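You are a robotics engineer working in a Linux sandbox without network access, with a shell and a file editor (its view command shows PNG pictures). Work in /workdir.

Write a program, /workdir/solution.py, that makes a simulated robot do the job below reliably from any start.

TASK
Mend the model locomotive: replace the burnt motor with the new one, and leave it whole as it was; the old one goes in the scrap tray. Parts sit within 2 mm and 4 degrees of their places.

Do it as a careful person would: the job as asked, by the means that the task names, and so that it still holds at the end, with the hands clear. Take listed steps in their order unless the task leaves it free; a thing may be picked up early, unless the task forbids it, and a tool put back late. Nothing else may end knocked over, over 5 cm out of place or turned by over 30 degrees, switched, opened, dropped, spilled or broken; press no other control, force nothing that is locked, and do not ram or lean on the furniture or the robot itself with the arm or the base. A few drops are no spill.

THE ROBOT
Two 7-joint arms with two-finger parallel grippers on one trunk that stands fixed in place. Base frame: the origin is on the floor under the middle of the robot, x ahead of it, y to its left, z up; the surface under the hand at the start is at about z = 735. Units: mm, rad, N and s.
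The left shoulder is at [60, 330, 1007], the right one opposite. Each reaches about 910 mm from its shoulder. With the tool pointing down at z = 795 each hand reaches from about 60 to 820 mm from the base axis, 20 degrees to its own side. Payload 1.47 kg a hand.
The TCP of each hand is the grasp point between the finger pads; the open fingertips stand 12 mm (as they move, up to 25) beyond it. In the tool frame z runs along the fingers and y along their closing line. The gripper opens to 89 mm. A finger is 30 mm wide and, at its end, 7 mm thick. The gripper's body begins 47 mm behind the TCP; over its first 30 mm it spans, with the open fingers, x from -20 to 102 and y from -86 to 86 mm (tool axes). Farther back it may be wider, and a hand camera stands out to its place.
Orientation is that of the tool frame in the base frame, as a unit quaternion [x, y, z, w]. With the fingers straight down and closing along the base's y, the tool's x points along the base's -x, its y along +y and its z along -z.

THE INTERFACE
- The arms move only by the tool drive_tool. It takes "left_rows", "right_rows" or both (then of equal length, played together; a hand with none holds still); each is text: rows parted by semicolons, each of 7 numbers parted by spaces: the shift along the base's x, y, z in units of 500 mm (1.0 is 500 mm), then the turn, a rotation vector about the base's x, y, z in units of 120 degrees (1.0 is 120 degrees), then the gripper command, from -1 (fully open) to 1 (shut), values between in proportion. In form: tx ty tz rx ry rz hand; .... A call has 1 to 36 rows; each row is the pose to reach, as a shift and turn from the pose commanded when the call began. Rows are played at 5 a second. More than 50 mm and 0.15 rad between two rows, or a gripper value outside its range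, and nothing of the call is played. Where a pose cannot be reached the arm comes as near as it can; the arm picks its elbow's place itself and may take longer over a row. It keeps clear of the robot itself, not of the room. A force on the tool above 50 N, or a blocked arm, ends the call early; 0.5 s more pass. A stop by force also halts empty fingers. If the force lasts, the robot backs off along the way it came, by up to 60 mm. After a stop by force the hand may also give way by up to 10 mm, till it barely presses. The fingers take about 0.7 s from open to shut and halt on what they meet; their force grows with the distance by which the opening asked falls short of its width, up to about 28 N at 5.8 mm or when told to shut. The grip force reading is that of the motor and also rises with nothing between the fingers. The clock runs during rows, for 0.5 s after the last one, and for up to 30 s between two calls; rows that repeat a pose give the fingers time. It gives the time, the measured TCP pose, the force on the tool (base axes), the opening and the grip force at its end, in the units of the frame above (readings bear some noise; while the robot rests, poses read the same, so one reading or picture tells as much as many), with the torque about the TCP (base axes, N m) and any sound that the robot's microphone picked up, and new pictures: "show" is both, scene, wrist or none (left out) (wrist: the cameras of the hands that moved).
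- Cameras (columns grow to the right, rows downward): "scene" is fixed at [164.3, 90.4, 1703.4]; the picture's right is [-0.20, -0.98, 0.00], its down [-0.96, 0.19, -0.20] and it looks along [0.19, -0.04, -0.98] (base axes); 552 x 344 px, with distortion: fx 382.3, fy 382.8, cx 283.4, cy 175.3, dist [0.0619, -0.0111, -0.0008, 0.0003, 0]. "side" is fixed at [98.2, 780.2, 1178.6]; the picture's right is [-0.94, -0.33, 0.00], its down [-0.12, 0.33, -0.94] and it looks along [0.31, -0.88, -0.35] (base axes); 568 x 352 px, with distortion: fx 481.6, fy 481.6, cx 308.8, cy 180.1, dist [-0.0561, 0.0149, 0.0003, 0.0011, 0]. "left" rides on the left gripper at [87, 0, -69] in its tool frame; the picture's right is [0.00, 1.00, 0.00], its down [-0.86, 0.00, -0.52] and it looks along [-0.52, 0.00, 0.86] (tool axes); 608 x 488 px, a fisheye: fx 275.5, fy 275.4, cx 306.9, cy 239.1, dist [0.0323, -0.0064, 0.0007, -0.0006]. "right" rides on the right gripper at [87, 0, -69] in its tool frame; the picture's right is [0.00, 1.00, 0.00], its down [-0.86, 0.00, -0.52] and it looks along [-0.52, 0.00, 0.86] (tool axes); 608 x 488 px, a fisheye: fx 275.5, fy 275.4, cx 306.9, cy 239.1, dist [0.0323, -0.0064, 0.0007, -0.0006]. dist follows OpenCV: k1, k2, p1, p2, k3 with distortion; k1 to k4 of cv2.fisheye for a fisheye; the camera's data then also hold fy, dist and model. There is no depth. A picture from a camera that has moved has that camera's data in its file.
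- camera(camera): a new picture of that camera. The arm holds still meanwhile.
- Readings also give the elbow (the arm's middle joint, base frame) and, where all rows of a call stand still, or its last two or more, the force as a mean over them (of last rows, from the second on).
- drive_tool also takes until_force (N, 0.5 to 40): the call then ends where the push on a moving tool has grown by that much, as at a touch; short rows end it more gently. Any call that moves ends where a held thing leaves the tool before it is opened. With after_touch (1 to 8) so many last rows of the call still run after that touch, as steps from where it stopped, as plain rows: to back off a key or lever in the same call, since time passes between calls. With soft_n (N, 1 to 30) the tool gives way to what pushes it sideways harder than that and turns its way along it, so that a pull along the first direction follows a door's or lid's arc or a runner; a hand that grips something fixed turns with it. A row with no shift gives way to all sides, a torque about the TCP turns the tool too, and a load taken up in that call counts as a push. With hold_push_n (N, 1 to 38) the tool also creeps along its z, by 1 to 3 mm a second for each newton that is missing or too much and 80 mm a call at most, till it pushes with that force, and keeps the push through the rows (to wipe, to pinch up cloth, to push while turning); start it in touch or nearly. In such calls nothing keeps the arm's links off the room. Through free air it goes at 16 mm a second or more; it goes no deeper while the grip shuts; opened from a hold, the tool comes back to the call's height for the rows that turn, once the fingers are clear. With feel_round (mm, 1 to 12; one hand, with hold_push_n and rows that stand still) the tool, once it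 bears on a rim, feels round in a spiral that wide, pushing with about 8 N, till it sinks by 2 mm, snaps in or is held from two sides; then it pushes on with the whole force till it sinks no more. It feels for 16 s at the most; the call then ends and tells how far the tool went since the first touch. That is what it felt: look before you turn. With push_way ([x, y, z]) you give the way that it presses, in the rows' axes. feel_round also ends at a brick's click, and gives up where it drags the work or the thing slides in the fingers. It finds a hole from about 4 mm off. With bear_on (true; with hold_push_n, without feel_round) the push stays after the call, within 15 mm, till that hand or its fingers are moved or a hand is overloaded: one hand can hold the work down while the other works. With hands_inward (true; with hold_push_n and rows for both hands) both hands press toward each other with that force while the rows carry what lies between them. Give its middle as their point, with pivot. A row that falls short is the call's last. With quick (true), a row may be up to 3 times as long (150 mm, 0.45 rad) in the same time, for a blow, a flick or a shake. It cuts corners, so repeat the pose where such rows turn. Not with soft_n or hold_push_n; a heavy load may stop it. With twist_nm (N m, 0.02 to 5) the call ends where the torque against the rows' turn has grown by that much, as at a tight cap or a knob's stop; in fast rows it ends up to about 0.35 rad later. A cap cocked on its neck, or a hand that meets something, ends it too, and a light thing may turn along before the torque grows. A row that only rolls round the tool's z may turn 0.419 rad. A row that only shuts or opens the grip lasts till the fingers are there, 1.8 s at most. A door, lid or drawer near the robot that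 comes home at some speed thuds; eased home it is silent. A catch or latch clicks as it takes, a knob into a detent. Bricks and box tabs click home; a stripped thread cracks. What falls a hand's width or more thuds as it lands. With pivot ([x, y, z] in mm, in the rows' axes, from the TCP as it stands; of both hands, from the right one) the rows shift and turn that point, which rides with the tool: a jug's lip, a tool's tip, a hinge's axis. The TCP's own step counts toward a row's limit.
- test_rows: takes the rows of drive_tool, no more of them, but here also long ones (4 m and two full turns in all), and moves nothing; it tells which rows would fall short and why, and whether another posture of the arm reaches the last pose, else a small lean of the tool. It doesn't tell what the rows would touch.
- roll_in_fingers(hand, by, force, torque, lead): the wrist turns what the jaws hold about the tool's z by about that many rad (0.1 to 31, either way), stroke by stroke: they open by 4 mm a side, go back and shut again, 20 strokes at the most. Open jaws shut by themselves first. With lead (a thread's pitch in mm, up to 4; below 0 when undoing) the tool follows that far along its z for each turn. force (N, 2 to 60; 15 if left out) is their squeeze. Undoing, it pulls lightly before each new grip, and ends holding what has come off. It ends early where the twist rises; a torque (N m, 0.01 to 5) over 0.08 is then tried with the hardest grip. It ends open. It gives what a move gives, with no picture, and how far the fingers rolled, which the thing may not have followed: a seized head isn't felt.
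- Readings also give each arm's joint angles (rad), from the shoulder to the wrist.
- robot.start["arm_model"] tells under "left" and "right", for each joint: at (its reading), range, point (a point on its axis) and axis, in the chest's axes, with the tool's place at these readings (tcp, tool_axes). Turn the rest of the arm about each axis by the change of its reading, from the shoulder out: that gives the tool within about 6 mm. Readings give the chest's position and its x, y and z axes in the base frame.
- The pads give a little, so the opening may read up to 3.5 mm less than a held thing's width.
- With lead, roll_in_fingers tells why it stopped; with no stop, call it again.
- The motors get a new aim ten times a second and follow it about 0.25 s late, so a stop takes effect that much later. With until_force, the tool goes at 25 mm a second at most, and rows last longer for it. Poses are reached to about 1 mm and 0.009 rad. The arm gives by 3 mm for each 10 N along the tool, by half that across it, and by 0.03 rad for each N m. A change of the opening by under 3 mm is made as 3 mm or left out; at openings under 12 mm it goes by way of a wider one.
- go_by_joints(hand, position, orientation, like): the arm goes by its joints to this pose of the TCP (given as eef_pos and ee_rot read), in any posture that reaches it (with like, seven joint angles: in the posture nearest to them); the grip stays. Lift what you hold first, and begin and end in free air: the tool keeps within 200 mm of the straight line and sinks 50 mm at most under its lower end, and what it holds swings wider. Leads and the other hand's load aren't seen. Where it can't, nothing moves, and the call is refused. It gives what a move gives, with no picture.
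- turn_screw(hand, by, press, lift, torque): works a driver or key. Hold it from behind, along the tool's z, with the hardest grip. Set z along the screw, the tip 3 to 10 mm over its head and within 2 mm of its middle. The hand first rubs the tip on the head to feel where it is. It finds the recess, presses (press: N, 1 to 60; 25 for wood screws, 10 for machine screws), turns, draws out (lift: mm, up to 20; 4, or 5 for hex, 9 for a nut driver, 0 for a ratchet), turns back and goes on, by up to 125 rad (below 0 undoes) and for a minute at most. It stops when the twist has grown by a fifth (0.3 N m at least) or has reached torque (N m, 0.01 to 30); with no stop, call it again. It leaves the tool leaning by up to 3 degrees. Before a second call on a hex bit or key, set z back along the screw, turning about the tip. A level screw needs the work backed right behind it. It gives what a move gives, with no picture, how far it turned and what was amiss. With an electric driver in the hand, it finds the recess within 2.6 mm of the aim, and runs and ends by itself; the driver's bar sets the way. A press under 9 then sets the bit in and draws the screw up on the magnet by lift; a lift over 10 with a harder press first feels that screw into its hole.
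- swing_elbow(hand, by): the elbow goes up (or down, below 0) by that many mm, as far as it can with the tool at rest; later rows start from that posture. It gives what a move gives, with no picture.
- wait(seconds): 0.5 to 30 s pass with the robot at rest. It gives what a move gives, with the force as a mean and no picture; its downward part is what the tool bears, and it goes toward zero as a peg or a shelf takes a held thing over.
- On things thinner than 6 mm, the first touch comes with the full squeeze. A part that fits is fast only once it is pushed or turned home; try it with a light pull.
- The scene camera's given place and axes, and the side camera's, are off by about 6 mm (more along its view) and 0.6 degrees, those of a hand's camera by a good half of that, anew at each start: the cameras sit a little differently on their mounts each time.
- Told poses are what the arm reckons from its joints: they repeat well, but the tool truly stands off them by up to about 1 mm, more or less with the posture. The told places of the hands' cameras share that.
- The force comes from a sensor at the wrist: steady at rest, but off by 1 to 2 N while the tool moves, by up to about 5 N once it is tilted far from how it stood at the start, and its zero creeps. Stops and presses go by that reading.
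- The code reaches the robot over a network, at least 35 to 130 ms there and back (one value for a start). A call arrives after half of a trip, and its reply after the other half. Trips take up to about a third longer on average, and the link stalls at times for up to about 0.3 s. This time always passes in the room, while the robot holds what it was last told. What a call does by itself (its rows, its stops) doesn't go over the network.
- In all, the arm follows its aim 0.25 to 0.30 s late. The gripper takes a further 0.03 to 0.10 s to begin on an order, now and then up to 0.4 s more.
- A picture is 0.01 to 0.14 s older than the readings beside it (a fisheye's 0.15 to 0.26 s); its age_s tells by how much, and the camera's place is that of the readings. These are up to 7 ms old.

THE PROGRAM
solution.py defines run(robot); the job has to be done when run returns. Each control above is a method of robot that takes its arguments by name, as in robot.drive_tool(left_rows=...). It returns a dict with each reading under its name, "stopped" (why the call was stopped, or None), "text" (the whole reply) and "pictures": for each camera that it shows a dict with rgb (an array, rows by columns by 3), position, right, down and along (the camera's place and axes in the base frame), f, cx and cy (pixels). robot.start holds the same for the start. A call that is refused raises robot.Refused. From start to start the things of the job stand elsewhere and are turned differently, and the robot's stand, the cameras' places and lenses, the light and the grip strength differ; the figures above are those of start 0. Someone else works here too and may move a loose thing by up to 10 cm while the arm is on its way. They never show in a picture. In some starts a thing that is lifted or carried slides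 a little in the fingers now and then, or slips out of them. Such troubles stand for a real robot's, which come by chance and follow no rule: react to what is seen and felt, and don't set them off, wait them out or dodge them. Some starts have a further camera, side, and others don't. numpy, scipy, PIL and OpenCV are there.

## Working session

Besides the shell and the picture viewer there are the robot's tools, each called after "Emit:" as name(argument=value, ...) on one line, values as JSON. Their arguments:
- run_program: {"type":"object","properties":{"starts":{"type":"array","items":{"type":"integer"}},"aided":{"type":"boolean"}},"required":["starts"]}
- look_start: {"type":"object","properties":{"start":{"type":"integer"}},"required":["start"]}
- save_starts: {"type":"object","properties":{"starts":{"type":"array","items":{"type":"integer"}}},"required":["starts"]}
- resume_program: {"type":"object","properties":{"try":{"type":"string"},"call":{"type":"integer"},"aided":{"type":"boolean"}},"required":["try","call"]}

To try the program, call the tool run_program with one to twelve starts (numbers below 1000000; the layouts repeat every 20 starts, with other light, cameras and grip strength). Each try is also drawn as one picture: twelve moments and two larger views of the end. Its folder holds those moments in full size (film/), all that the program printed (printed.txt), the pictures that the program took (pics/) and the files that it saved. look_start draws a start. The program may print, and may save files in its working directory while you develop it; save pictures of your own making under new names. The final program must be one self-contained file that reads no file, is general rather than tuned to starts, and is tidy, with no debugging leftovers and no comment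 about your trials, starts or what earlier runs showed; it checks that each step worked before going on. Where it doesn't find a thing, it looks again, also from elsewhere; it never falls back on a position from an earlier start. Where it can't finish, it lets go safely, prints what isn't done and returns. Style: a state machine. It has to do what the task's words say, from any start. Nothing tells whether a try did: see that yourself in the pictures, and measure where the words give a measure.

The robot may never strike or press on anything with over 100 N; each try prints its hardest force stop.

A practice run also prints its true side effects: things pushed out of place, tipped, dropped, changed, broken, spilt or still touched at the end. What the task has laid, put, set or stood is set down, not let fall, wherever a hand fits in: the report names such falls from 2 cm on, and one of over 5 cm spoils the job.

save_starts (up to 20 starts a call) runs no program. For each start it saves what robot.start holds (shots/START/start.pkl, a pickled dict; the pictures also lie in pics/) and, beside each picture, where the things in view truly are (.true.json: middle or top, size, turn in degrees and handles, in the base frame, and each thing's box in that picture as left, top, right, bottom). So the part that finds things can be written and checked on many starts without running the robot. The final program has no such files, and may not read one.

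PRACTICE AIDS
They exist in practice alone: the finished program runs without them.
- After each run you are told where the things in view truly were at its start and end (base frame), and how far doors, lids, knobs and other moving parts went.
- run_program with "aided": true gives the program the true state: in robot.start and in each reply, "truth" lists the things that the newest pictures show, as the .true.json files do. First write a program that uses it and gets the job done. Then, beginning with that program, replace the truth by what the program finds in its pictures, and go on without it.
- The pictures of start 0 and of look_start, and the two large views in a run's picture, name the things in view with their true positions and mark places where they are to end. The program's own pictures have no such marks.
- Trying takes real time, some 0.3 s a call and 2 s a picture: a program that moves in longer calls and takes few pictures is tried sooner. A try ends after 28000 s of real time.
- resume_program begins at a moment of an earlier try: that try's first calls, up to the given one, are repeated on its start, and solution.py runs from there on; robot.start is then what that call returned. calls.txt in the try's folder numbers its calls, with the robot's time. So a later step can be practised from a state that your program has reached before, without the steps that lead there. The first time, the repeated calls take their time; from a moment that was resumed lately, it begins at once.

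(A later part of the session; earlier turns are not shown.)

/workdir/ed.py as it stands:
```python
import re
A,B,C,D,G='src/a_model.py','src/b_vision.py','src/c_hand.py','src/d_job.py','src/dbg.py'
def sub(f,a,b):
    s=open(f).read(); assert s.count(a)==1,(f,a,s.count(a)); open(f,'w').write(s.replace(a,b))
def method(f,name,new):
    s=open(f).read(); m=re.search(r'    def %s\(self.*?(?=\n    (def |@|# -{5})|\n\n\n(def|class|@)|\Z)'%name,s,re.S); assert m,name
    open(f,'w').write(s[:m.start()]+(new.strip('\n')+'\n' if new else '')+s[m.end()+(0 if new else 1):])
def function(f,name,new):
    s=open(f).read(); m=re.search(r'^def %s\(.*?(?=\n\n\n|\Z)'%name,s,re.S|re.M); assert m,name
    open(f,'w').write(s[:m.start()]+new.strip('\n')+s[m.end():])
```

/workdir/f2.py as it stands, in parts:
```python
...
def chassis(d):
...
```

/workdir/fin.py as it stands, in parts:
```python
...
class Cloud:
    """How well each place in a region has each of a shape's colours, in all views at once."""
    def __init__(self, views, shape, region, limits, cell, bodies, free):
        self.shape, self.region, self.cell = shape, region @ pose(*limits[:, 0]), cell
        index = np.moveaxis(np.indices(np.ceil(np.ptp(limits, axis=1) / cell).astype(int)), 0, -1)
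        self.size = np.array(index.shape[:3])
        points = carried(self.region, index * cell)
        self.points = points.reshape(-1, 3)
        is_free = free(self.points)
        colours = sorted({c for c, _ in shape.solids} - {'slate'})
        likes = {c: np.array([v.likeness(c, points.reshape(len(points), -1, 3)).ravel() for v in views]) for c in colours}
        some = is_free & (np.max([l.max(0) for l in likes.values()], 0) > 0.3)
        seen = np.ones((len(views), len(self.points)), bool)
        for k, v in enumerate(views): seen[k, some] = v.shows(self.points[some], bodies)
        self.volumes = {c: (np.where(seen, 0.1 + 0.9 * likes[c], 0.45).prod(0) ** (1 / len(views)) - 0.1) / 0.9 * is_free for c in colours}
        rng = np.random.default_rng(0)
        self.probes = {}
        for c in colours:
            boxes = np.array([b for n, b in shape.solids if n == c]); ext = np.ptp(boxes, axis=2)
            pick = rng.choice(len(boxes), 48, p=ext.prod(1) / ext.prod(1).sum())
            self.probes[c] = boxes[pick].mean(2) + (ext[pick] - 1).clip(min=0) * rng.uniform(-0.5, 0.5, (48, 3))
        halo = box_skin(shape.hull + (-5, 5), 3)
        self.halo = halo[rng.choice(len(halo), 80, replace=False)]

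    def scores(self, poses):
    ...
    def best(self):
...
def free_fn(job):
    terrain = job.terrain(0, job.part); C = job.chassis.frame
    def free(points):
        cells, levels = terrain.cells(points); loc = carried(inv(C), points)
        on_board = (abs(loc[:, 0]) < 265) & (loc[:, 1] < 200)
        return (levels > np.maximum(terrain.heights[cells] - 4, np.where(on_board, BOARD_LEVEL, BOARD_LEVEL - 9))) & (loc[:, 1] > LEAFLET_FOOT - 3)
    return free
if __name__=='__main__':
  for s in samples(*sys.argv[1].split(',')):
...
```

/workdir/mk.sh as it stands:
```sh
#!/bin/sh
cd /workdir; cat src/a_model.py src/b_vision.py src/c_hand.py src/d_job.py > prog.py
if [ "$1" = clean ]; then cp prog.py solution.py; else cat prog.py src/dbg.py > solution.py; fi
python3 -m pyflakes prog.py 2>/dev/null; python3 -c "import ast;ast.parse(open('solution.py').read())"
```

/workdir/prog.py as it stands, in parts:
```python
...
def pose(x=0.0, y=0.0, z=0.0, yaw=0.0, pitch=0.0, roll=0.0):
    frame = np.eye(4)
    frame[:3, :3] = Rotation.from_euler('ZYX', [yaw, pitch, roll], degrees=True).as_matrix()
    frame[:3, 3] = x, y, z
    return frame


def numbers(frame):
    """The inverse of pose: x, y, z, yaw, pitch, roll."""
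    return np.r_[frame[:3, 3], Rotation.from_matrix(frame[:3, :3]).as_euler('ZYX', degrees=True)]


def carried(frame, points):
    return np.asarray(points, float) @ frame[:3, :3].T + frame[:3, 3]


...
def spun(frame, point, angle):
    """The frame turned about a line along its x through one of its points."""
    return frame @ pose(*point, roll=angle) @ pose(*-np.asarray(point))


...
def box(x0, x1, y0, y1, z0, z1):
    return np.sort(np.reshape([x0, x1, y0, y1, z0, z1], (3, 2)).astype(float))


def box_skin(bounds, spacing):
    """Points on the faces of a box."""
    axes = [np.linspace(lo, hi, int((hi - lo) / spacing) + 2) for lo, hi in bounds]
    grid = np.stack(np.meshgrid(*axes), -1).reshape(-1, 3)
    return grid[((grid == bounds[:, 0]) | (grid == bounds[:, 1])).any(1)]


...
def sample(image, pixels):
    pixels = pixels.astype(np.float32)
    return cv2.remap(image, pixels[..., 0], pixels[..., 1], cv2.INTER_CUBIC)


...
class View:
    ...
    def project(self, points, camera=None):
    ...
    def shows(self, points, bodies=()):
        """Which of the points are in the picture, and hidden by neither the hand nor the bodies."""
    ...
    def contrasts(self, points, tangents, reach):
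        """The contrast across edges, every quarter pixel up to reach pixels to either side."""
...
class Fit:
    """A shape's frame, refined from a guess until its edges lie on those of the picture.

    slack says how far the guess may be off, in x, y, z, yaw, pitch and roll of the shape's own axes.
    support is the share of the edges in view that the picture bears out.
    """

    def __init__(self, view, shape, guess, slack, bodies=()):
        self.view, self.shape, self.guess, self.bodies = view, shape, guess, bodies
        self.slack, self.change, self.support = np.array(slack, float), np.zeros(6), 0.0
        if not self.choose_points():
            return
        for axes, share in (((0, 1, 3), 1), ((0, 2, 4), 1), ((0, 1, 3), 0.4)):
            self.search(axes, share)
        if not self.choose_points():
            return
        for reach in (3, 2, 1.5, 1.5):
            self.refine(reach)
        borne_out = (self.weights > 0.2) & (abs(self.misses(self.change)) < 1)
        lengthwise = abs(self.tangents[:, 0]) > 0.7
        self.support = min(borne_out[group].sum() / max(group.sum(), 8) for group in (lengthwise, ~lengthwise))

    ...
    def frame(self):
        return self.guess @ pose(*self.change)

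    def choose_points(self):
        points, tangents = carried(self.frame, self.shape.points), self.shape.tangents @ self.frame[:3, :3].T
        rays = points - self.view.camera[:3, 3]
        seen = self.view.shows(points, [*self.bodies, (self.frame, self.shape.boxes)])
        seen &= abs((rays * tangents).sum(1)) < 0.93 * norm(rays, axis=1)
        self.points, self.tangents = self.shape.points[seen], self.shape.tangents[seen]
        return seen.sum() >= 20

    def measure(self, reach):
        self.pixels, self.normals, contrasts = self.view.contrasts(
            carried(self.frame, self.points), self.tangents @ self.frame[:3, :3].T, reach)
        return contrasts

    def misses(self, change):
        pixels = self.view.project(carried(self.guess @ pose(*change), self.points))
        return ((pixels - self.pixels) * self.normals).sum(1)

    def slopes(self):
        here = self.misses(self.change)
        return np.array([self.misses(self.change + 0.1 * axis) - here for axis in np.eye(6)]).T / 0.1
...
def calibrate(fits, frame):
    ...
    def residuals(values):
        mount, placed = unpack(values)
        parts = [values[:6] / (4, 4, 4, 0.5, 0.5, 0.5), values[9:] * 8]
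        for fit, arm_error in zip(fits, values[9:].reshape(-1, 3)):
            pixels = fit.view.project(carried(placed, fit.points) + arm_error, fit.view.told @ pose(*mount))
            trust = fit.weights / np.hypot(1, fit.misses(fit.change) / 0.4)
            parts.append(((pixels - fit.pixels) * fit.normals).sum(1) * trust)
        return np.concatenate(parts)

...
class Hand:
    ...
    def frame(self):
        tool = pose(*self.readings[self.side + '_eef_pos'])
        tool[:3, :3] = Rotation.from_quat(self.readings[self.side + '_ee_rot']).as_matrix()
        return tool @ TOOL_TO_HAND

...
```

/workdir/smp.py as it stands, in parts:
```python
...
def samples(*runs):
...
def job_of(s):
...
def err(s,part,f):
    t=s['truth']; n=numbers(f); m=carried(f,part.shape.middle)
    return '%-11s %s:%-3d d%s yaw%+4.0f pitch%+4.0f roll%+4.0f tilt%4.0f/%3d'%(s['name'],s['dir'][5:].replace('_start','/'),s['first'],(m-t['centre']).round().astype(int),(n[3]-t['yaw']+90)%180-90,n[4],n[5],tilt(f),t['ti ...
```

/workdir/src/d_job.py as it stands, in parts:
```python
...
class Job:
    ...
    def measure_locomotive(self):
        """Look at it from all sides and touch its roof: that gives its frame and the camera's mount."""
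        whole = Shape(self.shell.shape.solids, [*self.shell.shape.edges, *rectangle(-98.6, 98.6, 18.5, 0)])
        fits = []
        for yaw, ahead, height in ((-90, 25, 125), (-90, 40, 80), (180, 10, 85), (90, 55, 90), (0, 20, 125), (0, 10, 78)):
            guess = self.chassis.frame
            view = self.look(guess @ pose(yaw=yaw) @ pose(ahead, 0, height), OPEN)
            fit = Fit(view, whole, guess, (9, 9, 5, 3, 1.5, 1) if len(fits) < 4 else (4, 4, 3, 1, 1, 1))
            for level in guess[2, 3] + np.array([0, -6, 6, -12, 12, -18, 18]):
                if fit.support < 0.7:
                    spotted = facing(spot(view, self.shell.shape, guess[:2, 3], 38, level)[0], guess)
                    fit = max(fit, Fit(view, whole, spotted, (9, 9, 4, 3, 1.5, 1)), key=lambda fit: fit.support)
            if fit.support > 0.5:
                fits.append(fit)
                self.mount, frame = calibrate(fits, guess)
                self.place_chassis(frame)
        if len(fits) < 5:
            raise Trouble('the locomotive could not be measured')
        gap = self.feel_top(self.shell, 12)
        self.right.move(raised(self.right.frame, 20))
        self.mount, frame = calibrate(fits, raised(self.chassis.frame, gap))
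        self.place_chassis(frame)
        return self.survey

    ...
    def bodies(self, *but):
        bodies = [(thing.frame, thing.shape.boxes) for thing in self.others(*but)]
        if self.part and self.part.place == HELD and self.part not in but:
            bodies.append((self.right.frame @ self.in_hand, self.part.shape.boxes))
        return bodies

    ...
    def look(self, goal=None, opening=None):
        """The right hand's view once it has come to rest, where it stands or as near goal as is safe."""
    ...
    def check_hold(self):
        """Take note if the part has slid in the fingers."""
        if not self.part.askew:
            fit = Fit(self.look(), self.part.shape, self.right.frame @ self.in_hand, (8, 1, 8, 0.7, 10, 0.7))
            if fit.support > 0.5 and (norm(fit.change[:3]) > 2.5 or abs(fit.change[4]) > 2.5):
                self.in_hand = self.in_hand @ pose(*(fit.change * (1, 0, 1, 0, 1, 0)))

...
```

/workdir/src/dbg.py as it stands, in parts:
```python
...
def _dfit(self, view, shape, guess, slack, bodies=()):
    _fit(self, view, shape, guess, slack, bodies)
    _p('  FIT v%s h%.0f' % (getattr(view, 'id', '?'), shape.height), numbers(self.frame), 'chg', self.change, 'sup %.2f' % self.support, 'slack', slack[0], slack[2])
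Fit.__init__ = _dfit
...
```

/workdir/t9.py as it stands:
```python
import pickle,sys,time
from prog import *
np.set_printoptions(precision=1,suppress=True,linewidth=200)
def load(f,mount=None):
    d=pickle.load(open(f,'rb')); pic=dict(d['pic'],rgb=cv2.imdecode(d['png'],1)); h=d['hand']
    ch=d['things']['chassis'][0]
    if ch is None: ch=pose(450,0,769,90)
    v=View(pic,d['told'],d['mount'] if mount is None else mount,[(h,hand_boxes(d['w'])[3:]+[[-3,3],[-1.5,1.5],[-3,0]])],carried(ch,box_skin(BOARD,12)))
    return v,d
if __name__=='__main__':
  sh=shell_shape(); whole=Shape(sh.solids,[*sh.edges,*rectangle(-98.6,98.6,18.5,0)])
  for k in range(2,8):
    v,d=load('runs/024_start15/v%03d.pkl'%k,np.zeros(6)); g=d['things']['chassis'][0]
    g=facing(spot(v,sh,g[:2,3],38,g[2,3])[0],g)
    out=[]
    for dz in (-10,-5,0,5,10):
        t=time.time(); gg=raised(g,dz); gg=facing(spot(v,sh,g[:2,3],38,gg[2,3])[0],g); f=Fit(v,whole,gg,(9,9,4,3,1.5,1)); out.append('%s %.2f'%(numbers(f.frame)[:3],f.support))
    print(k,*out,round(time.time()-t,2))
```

```bash
cd /workdir && python3 - <<'E'
from ed import *
sub(B,'''    """A shape's frame, refined from a guess until its edges lie on those of the picture.
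''','''    """A shape's frame, refined from a guess until its edges lie on those of the pictures.
''')
sub(B,"support is the share of the edges in view that the picture bears out.","support is the share of the edges in view that the pictures bear out.")
sub(B,'''    def __init__(self, view, shape, guess, slack, bodies=()):
        self.view, self.shape, self.guess, self.bodies = view, shape, guess, bodies''','''    def __init__(self, views, shape, guess, slack, bodies=()):
        self.views, self.shape, self.guess, self.bodies = views, shape, guess, bodies''')
method(B,'choose_points','''
    def choose_points(self):
        """Take the points of the edges that show in each view, and not end on."""
        points, tangents = carried(self.frame, self.shape.points), self.shape.tangents @ self.frame[:3, :3].T
        seen = []
        for view in self.views:
            rays = points - view.camera[:3, 3]
            seen.append(view.shows(points, [*self.bodies, (self.frame, self.shape.boxes)])
                        & (abs((rays * tangents).sum(1)) < 0.93 * norm(rays, axis=1)))
        owners, chosen = np.nonzero(seen)
        self.shares = [(self.views[owner], owners == owner) for owner in np.unique(owners)]
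        self.points, self.tangents = self.shape.points[chosen], self.shape.tangents[chosen]
        return len(chosen) >= 20
''')
method(B,'measure','''
    def measure(self, reach):
        points, tangents = carried(self.frame, self.points), self.tangents @ self.frame[:3, :3].T
        found = [view.contrasts(points[share], tangents[share], reach) for view, share in self.shares]
        self.pixels, self.normals, contrasts = map(np.vstack, zip(*found))
        return contrasts
''')
method(B,'misses','''
    def misses(self, change):
        points = carried(self.guess @ pose(*change), self.points)
        pixels = np.vstack([view.project(points[share]) for view, share in self.shares])
        return ((pixels - self.pixels) * self.normals).sum(1)
''')
sub(B,'''            pixels = fit.view.project(carried(placed, fit.points) + arm_error, fit.view.told @ pose(*mount))
''','''            view, = fit.views
            pixels = view.project(carried(placed, fit.points) + arm_error, view.told @ pose(*mount))
''')
s=open(D).read(); s=s.replace('Fit(view,','Fit([view],').replace('Fit(self.look(),','Fit([self.look()],'); open(D,'w').write(s)
sub(G,"getattr(view, 'id', '?'), shape.height), numbers(self.frame)","getattr(view[0], 'id', '?'), shape.height), numbers(self.frame)")
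s=open('fin.py').read()
s=s.replace('''        halo = box_skin(shape.hull + (-5, 5), 3)
        self.halo = halo[rng.choice(len(halo), 80, replace=False)]
''','''        halo = shape.middle + np.ptp(shape.hull, axis=1) * rng.uniform(-0.4, 0.4, (6, 12, 3))
        for face, (axis, end) in enumerate(itertools.product(range(3), (0, 1))):
            halo[face, :, axis] = shape.hull[axis, end] + (-5, 5)[end]
        self.halo = halo.reshape(-1, 3)
''')
s=s[:s.index("if __name__")]+'''
def marks(views,shape,f,bodies):
    """yellowness of the terminal spots per view"""
    out=[]
    for v in views:
        pts=carried(f,[(11,0,20.4),(-11,0,20.4),(5,0,20.4),(-5,0,20.4)])
        ray=v.camera[:3,3]-pts[0]; cos=ray@f[:3,2]/norm(ray)
        if cos>0.2 and v.shows(pts,bodies).all():
            t=sample(v.tones,v.project(pts)[None])[0][:,1]; out.append(round(float(t[2:].mean()-t[:2].mean()),2))
    return out
if __name__=='__main__':
  for s in samples(*sys.argv[1].split(',')):
    if len(sys.argv)>2 and sys.argv[2] not in s['name']: continue
    job,views=job_of(s); part=job.part; C=job.chassis.frame; t0=time.time(); sh=part.shape; bodies=job.bodies(part); free=free_fn(job)
    f,sc=Cloud(views[:3],sh,C,box(-290,290,-130,240,-37,50),3.5,bodies,free).best()
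    d=carried(f,sh.middle)-s['truth']['centre']
    c=carried(inv(C),np.array(s['truth']['centre'])+np.random.uniform(-6,6,3)); r=sh.length/2+30
    f2,sc2=Cloud(views[3:],sh,C,box(c[0]-r,c[0]+r,c[1]-r,c[1]+r,-37,60),1.5,bodies,free).best()
    r=110; _,false=Cloud(views[3:],sh,C,box(c[0]-r,c[0]+r,c[1]-r,c[1]+r,-37,60),2.5,bodies,lambda p:free(p)&(norm(p-s['truth']['centre'],axis=1)>sh.length/2+8)).best()
    n=numbers(f2); m=carried(f2,sh.middle)-(0,0,2)
    fits=[Fit(views[3:],sh,pose(*m,n[3],n[4],roll)@pose(*-sh.middle),(4,4,4,7,7,8),bodies) for roll in ((0,45,90,135) if 'motor' in s['name'] else (0,90,180,270))]
    b=max(fits,key=lambda f:f.support)
    print(err(s,part,b.frame),'%.2f/%.2f'%(sc2,false),'sup',*['%2.0f'%(100*f.support) for f in fits],'| rough %.0f %.2f'%(norm(d),sc),*((marks(views[3:],sh,b.frame,bodies),marks(views[3:],sh,spun(b.frame,sh.middle,180),bodies)) if part is job.new else ()),flush=True)
'''
open('fin.py','w').write(s)
E
./mk.sh; (python3 fin.py 031,032 new > o1.txt 2>&1 & python3 fin.py 030,031,032 burnt > o2.txt 2>&1; wait); cut -c7-170 o1.txt o2.txt
```

```text
tor   031/61:29  d[0 0 0] yaw  +2 pitch  +0 roll +89 tilt  89/ 90 0.82/0.24 sup 27 24 52 38 | rough 1 0.58 [0.22] [-0.0]
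tor   031/61:36  d[0 1 0] yaw  +2 pitch  +2 roll +89 tilt  89/ 90 0.85/0.24 sup 32 28 46 28 | rough 3 0.54 [0.29] [-0.0]
tor   031/61:43  d[ 0 -1  1] yaw  +1 pitch  +0 roll +93 tilt  93/180 0.71/0.23 sup 27 24 41 20 | rough 4 0.54 [-0.0] [-0.0]
tor   031/61:50  d[0 0 0] yaw  +2 pitch  -2 roll +91 tilt  91/ 90 0.36/0.31 sup 27 18 39 15 | rough 64 0.55 [-0.0] [0.4]
tor   031/61:57  d[-1  1  0] yaw  +1 pitch  +5 roll  -1 tilt   5/  0 0.69/0.28 sup 47 36 43 25 | rough 1 0.51 [0.38, 0.24, 0.51, 0.68] []
tor   031/61:66  d[-2  0  2] yaw  -3 pitch  +5 roll  +0 tilt   5/180 0.66/0.28 sup 35 30 35 22 | rough 3 0.79 [0.0, 0.04, -0.0, 0.0] []
tor   031/61:73  d[0 0 1] yaw  +1 pitch  +1 roll +92 tilt  92/180 0.72/0.24 sup 30 27 35 27 | rough 2 0.52 [-0.0] [0.0]
tor   031/61:80  d[ 0 -1  1] yaw  +2 pitch  +3 roll +90 tilt  90/ 90 0.81/0.26 sup 33 25 44 23 | rough 1 0.63 [0.01] [0.23]
tor   031/61:87  d[-1  0  0] yaw  +1 pitch  +2 roll  -1 tilt   2/  0 0.69/0.27 sup 53 36 39 26 | rough 3 0.44 [0.42, 0.31, 0.62, 0.81] []
tor   031/61:96  d[0 0 0] yaw  +2 pitch  +5 roll  -0 tilt   5/  0 0.67/0.21 sup 48 34 35 31 | rough 4 0.48 [0.37, 0.29, 0.49, 0.65] []
tor   032/60:45  d[0 0 0] yaw  +0 pitch  +0 roll  -0 tilt   0/  0 0.68/0.39 sup 80 52 49 49 | rough 3 0.69 [0.84, 0.53, 0.67, 0.86] []
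tor   032/60:54  d[-1  0  1] yaw  +0 pitch  +0 roll +93 tilt  93/ 90 0.80/0.28 sup 34 37 60 37 | rough 6 0.77 [0.01] [0.15]
tor   032/60:61  d[0 0 1] yaw  +1 pitch  +2 roll +91 tilt  91/ 90 0.79/0.39 sup 36 44 66 50 | rough 3 0.67 [0.55] [0.01]
tor   032/60:68  d[0 1 1] yaw  -1 pitch  +4 roll  -0 tilt   4/  0 0.63/0.40 sup 60 47 41 41 | rough 0 0.58 [0.59, 0.43, 0.77, 0.86] []
tor   032/60:77  d[-1 -1  0] yaw  +3 pitch +31 roll +46 tilt  53/127 0.58/0.35 sup 39 46 39 43 | rough 154 0.40 [-0.0, 0.0, -0.01] []
tor   032/63:60  d[0 0 1] yaw  +1 pitch  +0 roll  -0 tilt   0/  0 0.66/0.46 sup 79 41 38 58 | rough 1 0.59 [0.68, 0.53, 0.43, 0.83] []
tor   032/63:69  d[ 1 -1  1] yaw  +1 pitch  +0 roll  -0 tilt   0/  0 0.65/0.46 sup 80 45 44 47 | rough 4 0.65 [0.62, 0.55, 0.43, 0.83] []
tor   032/63:80  d[-1 -1  1] yaw  -1 pitch  +1 roll +93 tilt  93/ 90 0.79/0.42 sup 29 38 51 30 | rough 4 0.82 [0.0] [0.15]
tor   032/63:87  d[-1  0  1] yaw  +1 pitch  +2 roll +89 tilt  89/ 90 0.81/0.37 sup 37 29 48 27 | rough 2 0.62 [-0.0] [0.38]
tor   032/63:97  d[0 0 1] yaw  +0 pitch  +2 roll +88 tilt  88/ 90 0.86/0.40 sup 33 41 55 34 | rough 2 0.76 [0.0] [0.43]
tor   032/63:104 d[0 0 1] yaw  +1 pitch  +2 roll +88 tilt  88/ 90 0.82/0.32 sup 31 41 56 35 | rough 2 0.67 [-0.0] [0.35]
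tor   032/63:114 d[ 0 -1  1] yaw  +1 pitch  +2 roll +88 tilt  88/ 90 0.77/0.37 sup 29 35 50 28 | rough 1 0.70 [-0.01] [0.32]
tor   032/63:121 d[0 1 0] yaw  -0 pitch  +1 roll  +0 tilt   1/  0 0.65/0.38 sup 73 35 36 31 | rough 1 0.61 [0.75, 0.52, 0.63, 0.85] []
tor   032/63:132 d[0 0 0] yaw  -0 pitch  +1 roll  -0 tilt   1/  0 0.66/0.42 sup 74 29 36 44 | rough 1 0.60 [0.69, 0.55, 0.52, 0.82] []
tor   032/63:139 d[ 0 -1  0] yaw  +0 pitch  -0 roll  -0 tilt   0/  0 0.68/0.23 sup 81 44 33 39 | rough 3 0.60 [0.6, 0.59, 0.5, 0.67] []
tor   032/64:52  d[1 0 1] yaw  -0 pitch  -1 roll +94 tilt  94/ 90 0.72/0.38 sup 38 46 61 49 | rough 3 0.76 [0.57] [0.0]
motor 030/40:34  d[0 0 1] yaw  -0 pitch  -0 roll +90 tilt  90/ 90 0.91/0.68 sup 20 42 59 43 | rough 3 0.90
motor 030/43:34  d[0 0 1] yaw  +1 pitch  +3 roll  +0 tilt   3/  0 0.77/0.50 sup 60 41 35 33 | rough 1 0.79
motor 030/57:34  d[0 0 0] yaw  +0 pitch  -4 roll +90 tilt  90/ 90 0.89/0.67 sup 33 49 66 53 | rough 4 0.91
motor 031/60:20  d[-1  0  0] yaw  -1 pitch  +1 roll  +2 tilt   2/  3 0.87/0.39 sup 66 35 50 44 | rough 3 0.86
motor 031/60:28  d[ 0  1 -2] yaw  -3 pitch  -0 roll +46 tilt  46/ 16 0.80/0.46 sup 31 42 42 35 | rough 41 0.65
motor 031/61:20  d[0 0 0] yaw  +1 pitch  +0 roll +90 tilt  90/ 90 0.85/0.37 sup 16 26 41 29 | rough 2 0.64
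motor 032/60:20  d[0 0 1] yaw  -0 pitch  -3 roll  +1 tilt   3/180 0.89/0.30 sup 44 27 43 37 | rough 249 0.54
motor 032/60:28  d[ 0 -1  3] yaw  -0 pitch  +5 roll+134 tilt 134/143 0.80/0.43 sup 32 38 39 46 | rough 18 0.54
motor 032/60:36  d[-1  0  1] yaw  +0 pitch  -0 roll +88 tilt  88/ 90 0.91/0.38 sup 21 36 51 42 | rough 2 0.58
motor 032/62:20  d[0 0 2] yaw  -6 pitch  -8 roll+135 tilt 134/ 90 0.69/0.49 sup 19 16 19 22 | rough 2 0.76
motor 032/63:28  d[0 0 0] yaw  +0 pitch  +1 roll +89 tilt  89/ 90 0.86/0.42 sup 21 28 40 32 | rough 220 0.59
motor 032/63:36  d[0 0 0] yaw  +1 pitch  +1 roll +89 tilt  89/ 90 0.87/0.40 sup 16 30 52 39 | rough 221 0.60
motor 032/63:44  d[0 0 0] yaw  +1 pitch  +3 roll +90 tilt  90/ 90 0.84/0.40 sup 21 26 47 36 | rough 259 0.62
motor 032/63:52  d[0 0 1] yaw  -2 pitch  +0 roll +89 tilt  89/ 90 0.84/0.53 sup 15 36 52 20 | rough 5 0.90
motor 032/64:20  d[0 0 0] yaw  +0 pitch  -2 roll  +2 tilt   3/  0 0.77/0.40 sup 70 38 35 39 | rough 4 0.60
motor 032/64:28  d[-1  0  1] yaw  -1 pitch  -3 roll  +2 tilt   4/  0 0.79/0.33 sup 65 35 31 27 | rough 6 0.59
motor 032/64:36  d[0 0 0] yaw  +0 pitch  -1 roll  +1 tilt   2/  0 0.76/0.37 sup 68 34 36 32 | rough 4 0.62
motor 032/64:44  d[0 0 0] yaw  -1 pitch  -0 roll  +1 tilt   1/  0 0.88/0.60 sup 69 31 42 27 | rough 5 0.86
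```

```bash
cd /workdir && ls && wc -l src/*.py fin.py smp.py && cat src/a_model.py
```

```text
011_start0.mount
011_start9.mount
base.py
c1.py
c2.py
chk.py
core.py
dimfit.py
dr.sh
e1.py
e10.py
e2.py
e3.py
e4.py
e5.py
e6.py
e7.py
e8.py
e9.py
ed.py
ev.sh
exp.sh
f1.py
f2.py
f3.py
f4.py
f5.py
fin.py
geo.py
ik.py
lg.sh
m.png
m2.png
m_cha.png
m_dec.png
m_mot.png
m_wei.png
mk.sh
mont.py
mv.py
o1.txt
o2.txt
off.py
old
ov.py
ov0.png
ov1.png
pics
prog.py
prog_v1.py
res.py
runs
seg.sh
shots
sm.sh
smp.py
solution.py
src
st.py
start0
t1.py
t10.py
t11.py
t12.py
t13.py
t2.py
t3.py
t4.py
t5.py
t6.py
t7.py
t8.py
t9.py
tr.py
x1.py
x2.py
x3.py
  238 src/a_model.py
  225 src/b_vision.py
  163 src/c_hand.py
  746 src/d_job.py
   45 src/dbg.py
   37 src/drop.py
   20 src/fed.py
   82 fin.py
   29 smp.py
 1585 total
"""Replace the burnt motor of the model locomotive with the new one.

The right hand takes off shell, decoder, weight and motor while the left one holds the chassis
down, puts the burnt motor in the scrap tray, and builds the locomotive up again. Things are found
by their colours and then measured by fitting their edges in the right hand's camera.

Units are mm, degrees and N. A frame is a 4 x 4 matrix. A thing's frame has its origin under its
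middle, x along its length and z up. A hand's frame has its origin at the TCP, the fingers along
-z, closing along y, and the camera on the -x side.
"""
import collections
import contextlib
import dataclasses
import itertools

import cv2
import numpy as np
from numpy.linalg import inv, norm
from scipy.ndimage import maximum_filter1d
from scipy.optimize import least_squares
from scipy.spatial.transform import Rotation


# ---------------------------------------------------------------------------------------- geometry

def pose(x=0.0, y=0.0, z=0.0, yaw=0.0, pitch=0.0, roll=0.0):
    frame = np.eye(4)
    frame[:3, :3] = Rotation.from_euler('ZYX', [yaw, pitch, roll], degrees=True).as_matrix()
    frame[:3, 3] = x, y, z
    return frame


def numbers(frame):
    """The inverse of pose: x, y, z, yaw, pitch, roll."""
    return np.r_[frame[:3, 3], Rotation.from_matrix(frame[:3, :3]).as_euler('ZYX', degrees=True)]


def carried(frame, points):
    return np.asarray(points, float) @ frame[:3, :3].T + frame[:3, 3]


def raised(frame, by):
    return pose(z=by) @ frame


def levelled(frame):
    return pose(*numbers(frame)[:4])


def tilt(frame):
    return np.degrees(np.arccos(np.clip(frame[2, 2], -1, 1)))


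def spun(frame, point, angle):
    """The frame turned about a line along its x through one of its points."""
    return frame @ pose(*point, roll=angle) @ pose(*-np.asarray(point))


def quarters(frame):
    """By how many quarter turns a frame is rolled about its x, from -2 to 2."""
    return round(numbers(frame)[5] / 90)


def facing(frame, like):
    """The frame, or the same turned end for end, whichever points more as like does."""
    return frame if frame[:3, 0] @ like[:3, 0] >= 0 else frame @ pose(yaw=180)


def box(x0, x1, y0, y1, z0, z1):
    return np.sort(np.reshape([x0, x1, y0, y1, z0, z1], (3, 2)).astype(float))


def box_skin(bounds, spacing):
    """Points on the faces of a box."""
    axes = [np.linspace(lo, hi, int((hi - lo) / spacing) + 2) for lo, hi in bounds]
    grid = np.stack(np.meshgrid(*axes), -1).reshape(-1, 3)
    return grid[((grid == bounds[:, 0]) | (grid == bounds[:, 1])).any(1)]


def hidden(eye, points, bodies):
    """Which of the points the bodies hide from the eye."""
    covered = np.zeros(len(points), bool)
    for frame, boxes in bodies:
        start = carried(inv(frame), points)
        ray = carried(inv(frame), eye) - start
        ray[abs(ray) < 1e-9] = 1e-9
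        for bounds in boxes:
            near, far = (bounds[:, 0] + 0.25 - start) / ray, (bounds[:, 1] - 0.25 - start) / ray
            covered |= np.minimum(near, far).max(1).clip(min=0) < np.maximum(near, far).min(1).clip(max=1)
    return covered


# ------------------------------------------------------------------------------------------ shapes

def chain(*points):
    return list(zip(points[:-1], points[1:]))


def rectangle(x0, x1, half_width, z):
    return chain((x0, -half_width, z), (x1, -half_width, z), (x1, half_width, z), (x0, half_width, z),
                 (x0, -half_width, z))


def ring(centre, radius, first, second, sides=16):
    angles = np.linspace(0, 2 * np.pi, sides + 1)[:, None]
    rim = np.cos(angles) * first + np.sin(angles) * second
    return chain(*(centre + rim * radius / np.cos(np.pi / sides)))


def both_sides(edges):
    return [np.multiply(edge, (1, side, 1)) for edge in edges for side in (1, -1)]


def both_ends(edges):
    return [np.multiply(edge, (end, 1, 1)) for edge in edges for end in (1, -1)]


def block(colour, x0, x1, half_width, z0, z1):
    return [(colour, box(x0, x1, -half_width, half_width, z0, z1))]


def twin_blocks(colour, x0, x1, *rest):
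    return block(colour, x0, x1, *rest) + block(colour, -x1, -x0, *rest)


class Shape:
    """Coloured boxes that fill a thing, and points along the edges that show in a picture."""

    def __init__(self, solids, edges):
        self.solids, self.edges = solids, np.array(edges, float)
        self.boxes = np.array([bounds for _, bounds in solids])
        self.hull = np.c_[self.boxes[:, :, 0].min(0), self.boxes[:, :, 1].max(0)]
        self.height, self.length, self.middle = self.hull[2, 1], np.ptp(self.hull[0]), self.hull.mean(1)
        self.skin = np.vstack([box_skin(bounds, 3) for bounds in self.boxes])
        points, tangents = [], []
        for start, end in self.edges:
            count = max(1, int(norm(end - start) / 2))
            points += [start + (end - start) * (k + 0.5) / count for k in range(count)]
            tangents += [(end - start) / norm(end - start)] * count
        self.points, self.tangents = np.array(points), np.array(tangents)

    def resting(self, frame, floor):
        """The frame raised or lowered till the thing just touches the floor."""
        return raised(frame, floor - carried(frame, self.skin)[:, 2].min())

    def lying(self, place, roll):
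        """The thing's frame when it lies, rolled by this angle, with its middle over a level frame."""
        return self.resting(place @ pose(roll=roll) @ pose(*-self.middle), place[2, 3])

    def colours_from_above(self, x, y):
        """The thing's colour at these places, or '' beside it."""
        colours = np.full(x.shape, '', 'U8')
        for colour, bounds in sorted(self.solids, key=lambda solid: solid[1][2, 1]):
            colours[(x >= bounds[0, 0]) & (x <= bounds[0, 1]) & (y >= bounds[1, 0]) & (y <= bounds[1, 1])] = colour
        return colours

    def level_of(self, colour):
        heights = np.array([bounds[2] for name, bounds in self.solids if name == colour])
        return (heights.min() + heights.max()) / 2


X, Y, Z = np.eye(3)


def shell_shape():
    roof = [(21.15, 18.5 * v, 43.6 - 3.4 * v * v) for v in np.linspace(-1, 1, 7)]
    side = [((24, 13.6, 35.7), (82.5, 13.6, 35.7)), ((24, 15.35, 33.3), (82.5, 15.35, 33.3)),
            ((82.5, 15.35, 0), (82.5, 15.35, 33.3)), ((22, 15.35, 0), (82.5, 15.35, 0)),
            ((19.1, 18.2, 0), (19.1, 18.2, 37)), ((0, 18.5, 40.4), (21.15, 18.5, 40.4))]
    for z in (19.2, 22.8):
        side += [((22, 15.35, z), (82.5, 15.35, z)), ((0, 18.2, z), (18, 18.2, z))]
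    end = [((82.5, -13.6, 35.7), (82.5, 13.6, 35.7)), ((82.5, -15.35, 0), (82.5, 15.35, 0))]
    return Shape(block('orange', -82.5, 82.5, 15.35, 0, 33.3) + block('orange', -82.5, 82.5, 13.6, 0, 35.7)
                 + block('orange', -19.1, 19.1, 18.2, 0, 40) + twin_blocks('slate', 62, 74, 6, 35, 36)
                 + block('slate', -21.15, 21.15, 18.5, 39.2, 40.4) + block('slate', -21.15, 21.15, 8, 40, 42.8),
                 both_ends(both_sides(side) + end + chain(*roof) + ring((68, 0, 36.4), 8, X, Y)))


def decoder_shape():
    traces = [((18, y, 11.9), (60.3, y, 11.9)) for y in (6.7, 8.35)]
    end = (rectangle(25.9, 36.4, 4.1, 12.1) + rectangle(61.2, 66.3, 2.1, 14.1) + both_sides(traces)
           + [((17.1, -9.55, 11.9), (17.1, 9.55, 11.9))])
    return Shape(block('green', -66.1, 66.1, 10, 10.2, 11.9) + block('blue', -17.1, 17.1, 9.55, 11, 18)
                 + twin_blocks('slate', 47.7, 58.9, 5.5, 0, 10.5),
                 rectangle(-66.1, 66.1, 10, 11.9) + rectangle(-17.1, 17.1, 9.55, 18) + both_ends(end))


def weight_shape():
    side = chain((0, 10.4, 17.1), (31.3, 10.4, 17.1), (31.3, 10.4, 0), (41.05, 10.4, 0), (41.05, 10.4, 23))
    return Shape(block('grey', -41.05, 41.05, 10.4, 17.1, 23) + twin_blocks('grey', 31.3, 41.05, 10.4, 0, 23),
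                 rectangle(-41.05, 41.05, 10.4, 23)
                 + both_ends(both_sides(side) + [((x, -10.4, 0), (x, 10.4, 0)) for x in (31.3, 41.05)]))


def motor_shape(body, flywheel):
    side = (chain((0, 8, 17), (14.7, 8, 17), (14.7, 4.05, 20.3))
            + chain((0, 8, 3), (14.7, 8, 3), (14.7, 4.05, 0)))
    end = (both_sides(side) + rectangle(9, 13, 2, 20.3)
           + ring((19.5, 0, 10), 7.2, Y, Z, 14) + ring((25.8, 0, 10), 7.2, Y, Z, 14))
    solids = block(body, -15, 15, 8, 3, 17) + block(body, -15, 15, 6, 1.5, 18.5) + block(body, -15, 15, 4, 0, 20.3)
    for half_width, half_height in ((6.8, 2.5), (5.1, 5.1), (2.5, 6.8)):
        solids += twin_blocks(flywheel, 19.2, 26.2, half_width, 10 - half_height, 10 + half_height)
    return Shape(solids, rectangle(-14.7, 14.7, 4.05, 20.3) + rectangle(-14.7, 14.7, 4.05, 0) + both_ends(end))


def chassis_shape():
    """The chassis on its track, with the origin in the middle of the deck."""
    def socket(x0, x1, half_width, z, wall):
        return rectangle(x0, x1, half_width, z) + rectangle(x0 + wall, x1 - wall, half_width - wall, z)

    end = (socket(29.25, 42.9, 12.4, 4.8, 1.4) + socket(45.1, 61.3, 8, 19.1, 2.05)
           + rectangle(71.75, 78.4, 10.7, 9))
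    return Shape(block('slate', -105, 105, 18.5, -17, 0) + block('brown', -131, 131, 24, -25, -17)
                 + twin_blocks('brown', 106, 116, 16, -17, -5) + twin_blocks('slate', 29.25, 42.9, 12.4, 0, 4.8)
                 + twin_blocks('slate', 45.1, 61.3, 8, 0, 19.1) + twin_blocks('slate', 71.75, 78.4, 10.7, 0, 9),
                 rectangle(-98.6, 98.6, 18.5, 0) + socket(-18, 18, 10.4, 1.8, 1.7) + both_ends(end))


def tray_shape():
    walls = [('red', box(-65, 65, 41 * side, 45 * side, 0, 25)) for side in (1, -1)]
    return Shape(block('red', -65, 65, 45, 0, 4) + twin_blocks('red', 61, 65, 45, 0, 25) + walls,
                 both_ends([((65, -36, 25), (65, 36, 25))]) + both_sides([((-56, 45, 25), (56, 45, 25))]))


def hand_boxes(width):
    """What a hand fills at this opening: fingers, their links, body and camera."""
    tip, half = -finger_reach(width), width / 2
    boxes = [box(-22, 22, -50, 50, 47, 77), box(-45, 45, -45, 45, 77, 220), box(-104, -68, -18, 18, 47, 100)]
    for side in (1, -1):
        for half_breadth, thickness, z0, z1 in ((15, 8, tip, tip + 15), (15, 14, tip + 15, tip + 35),
                                                (20, 26, tip + 35, tip + 48), (20, 56 - 0.3 * half, tip + 48, 77)):
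            boxes.append(box(-half_breadth, half_breadth, side * half, side * (half + thickness), z0, z1))
    return np.array(boxes)


def finger_reach(width):
    """How far the fingertips stand beyond the TCP."""
    return np.interp(width, [0, 16, 25, 35, 45, 60, 89], [24.5, 25.3, 25.3, 24.6, 23.4, 21.1, 12.1])
```

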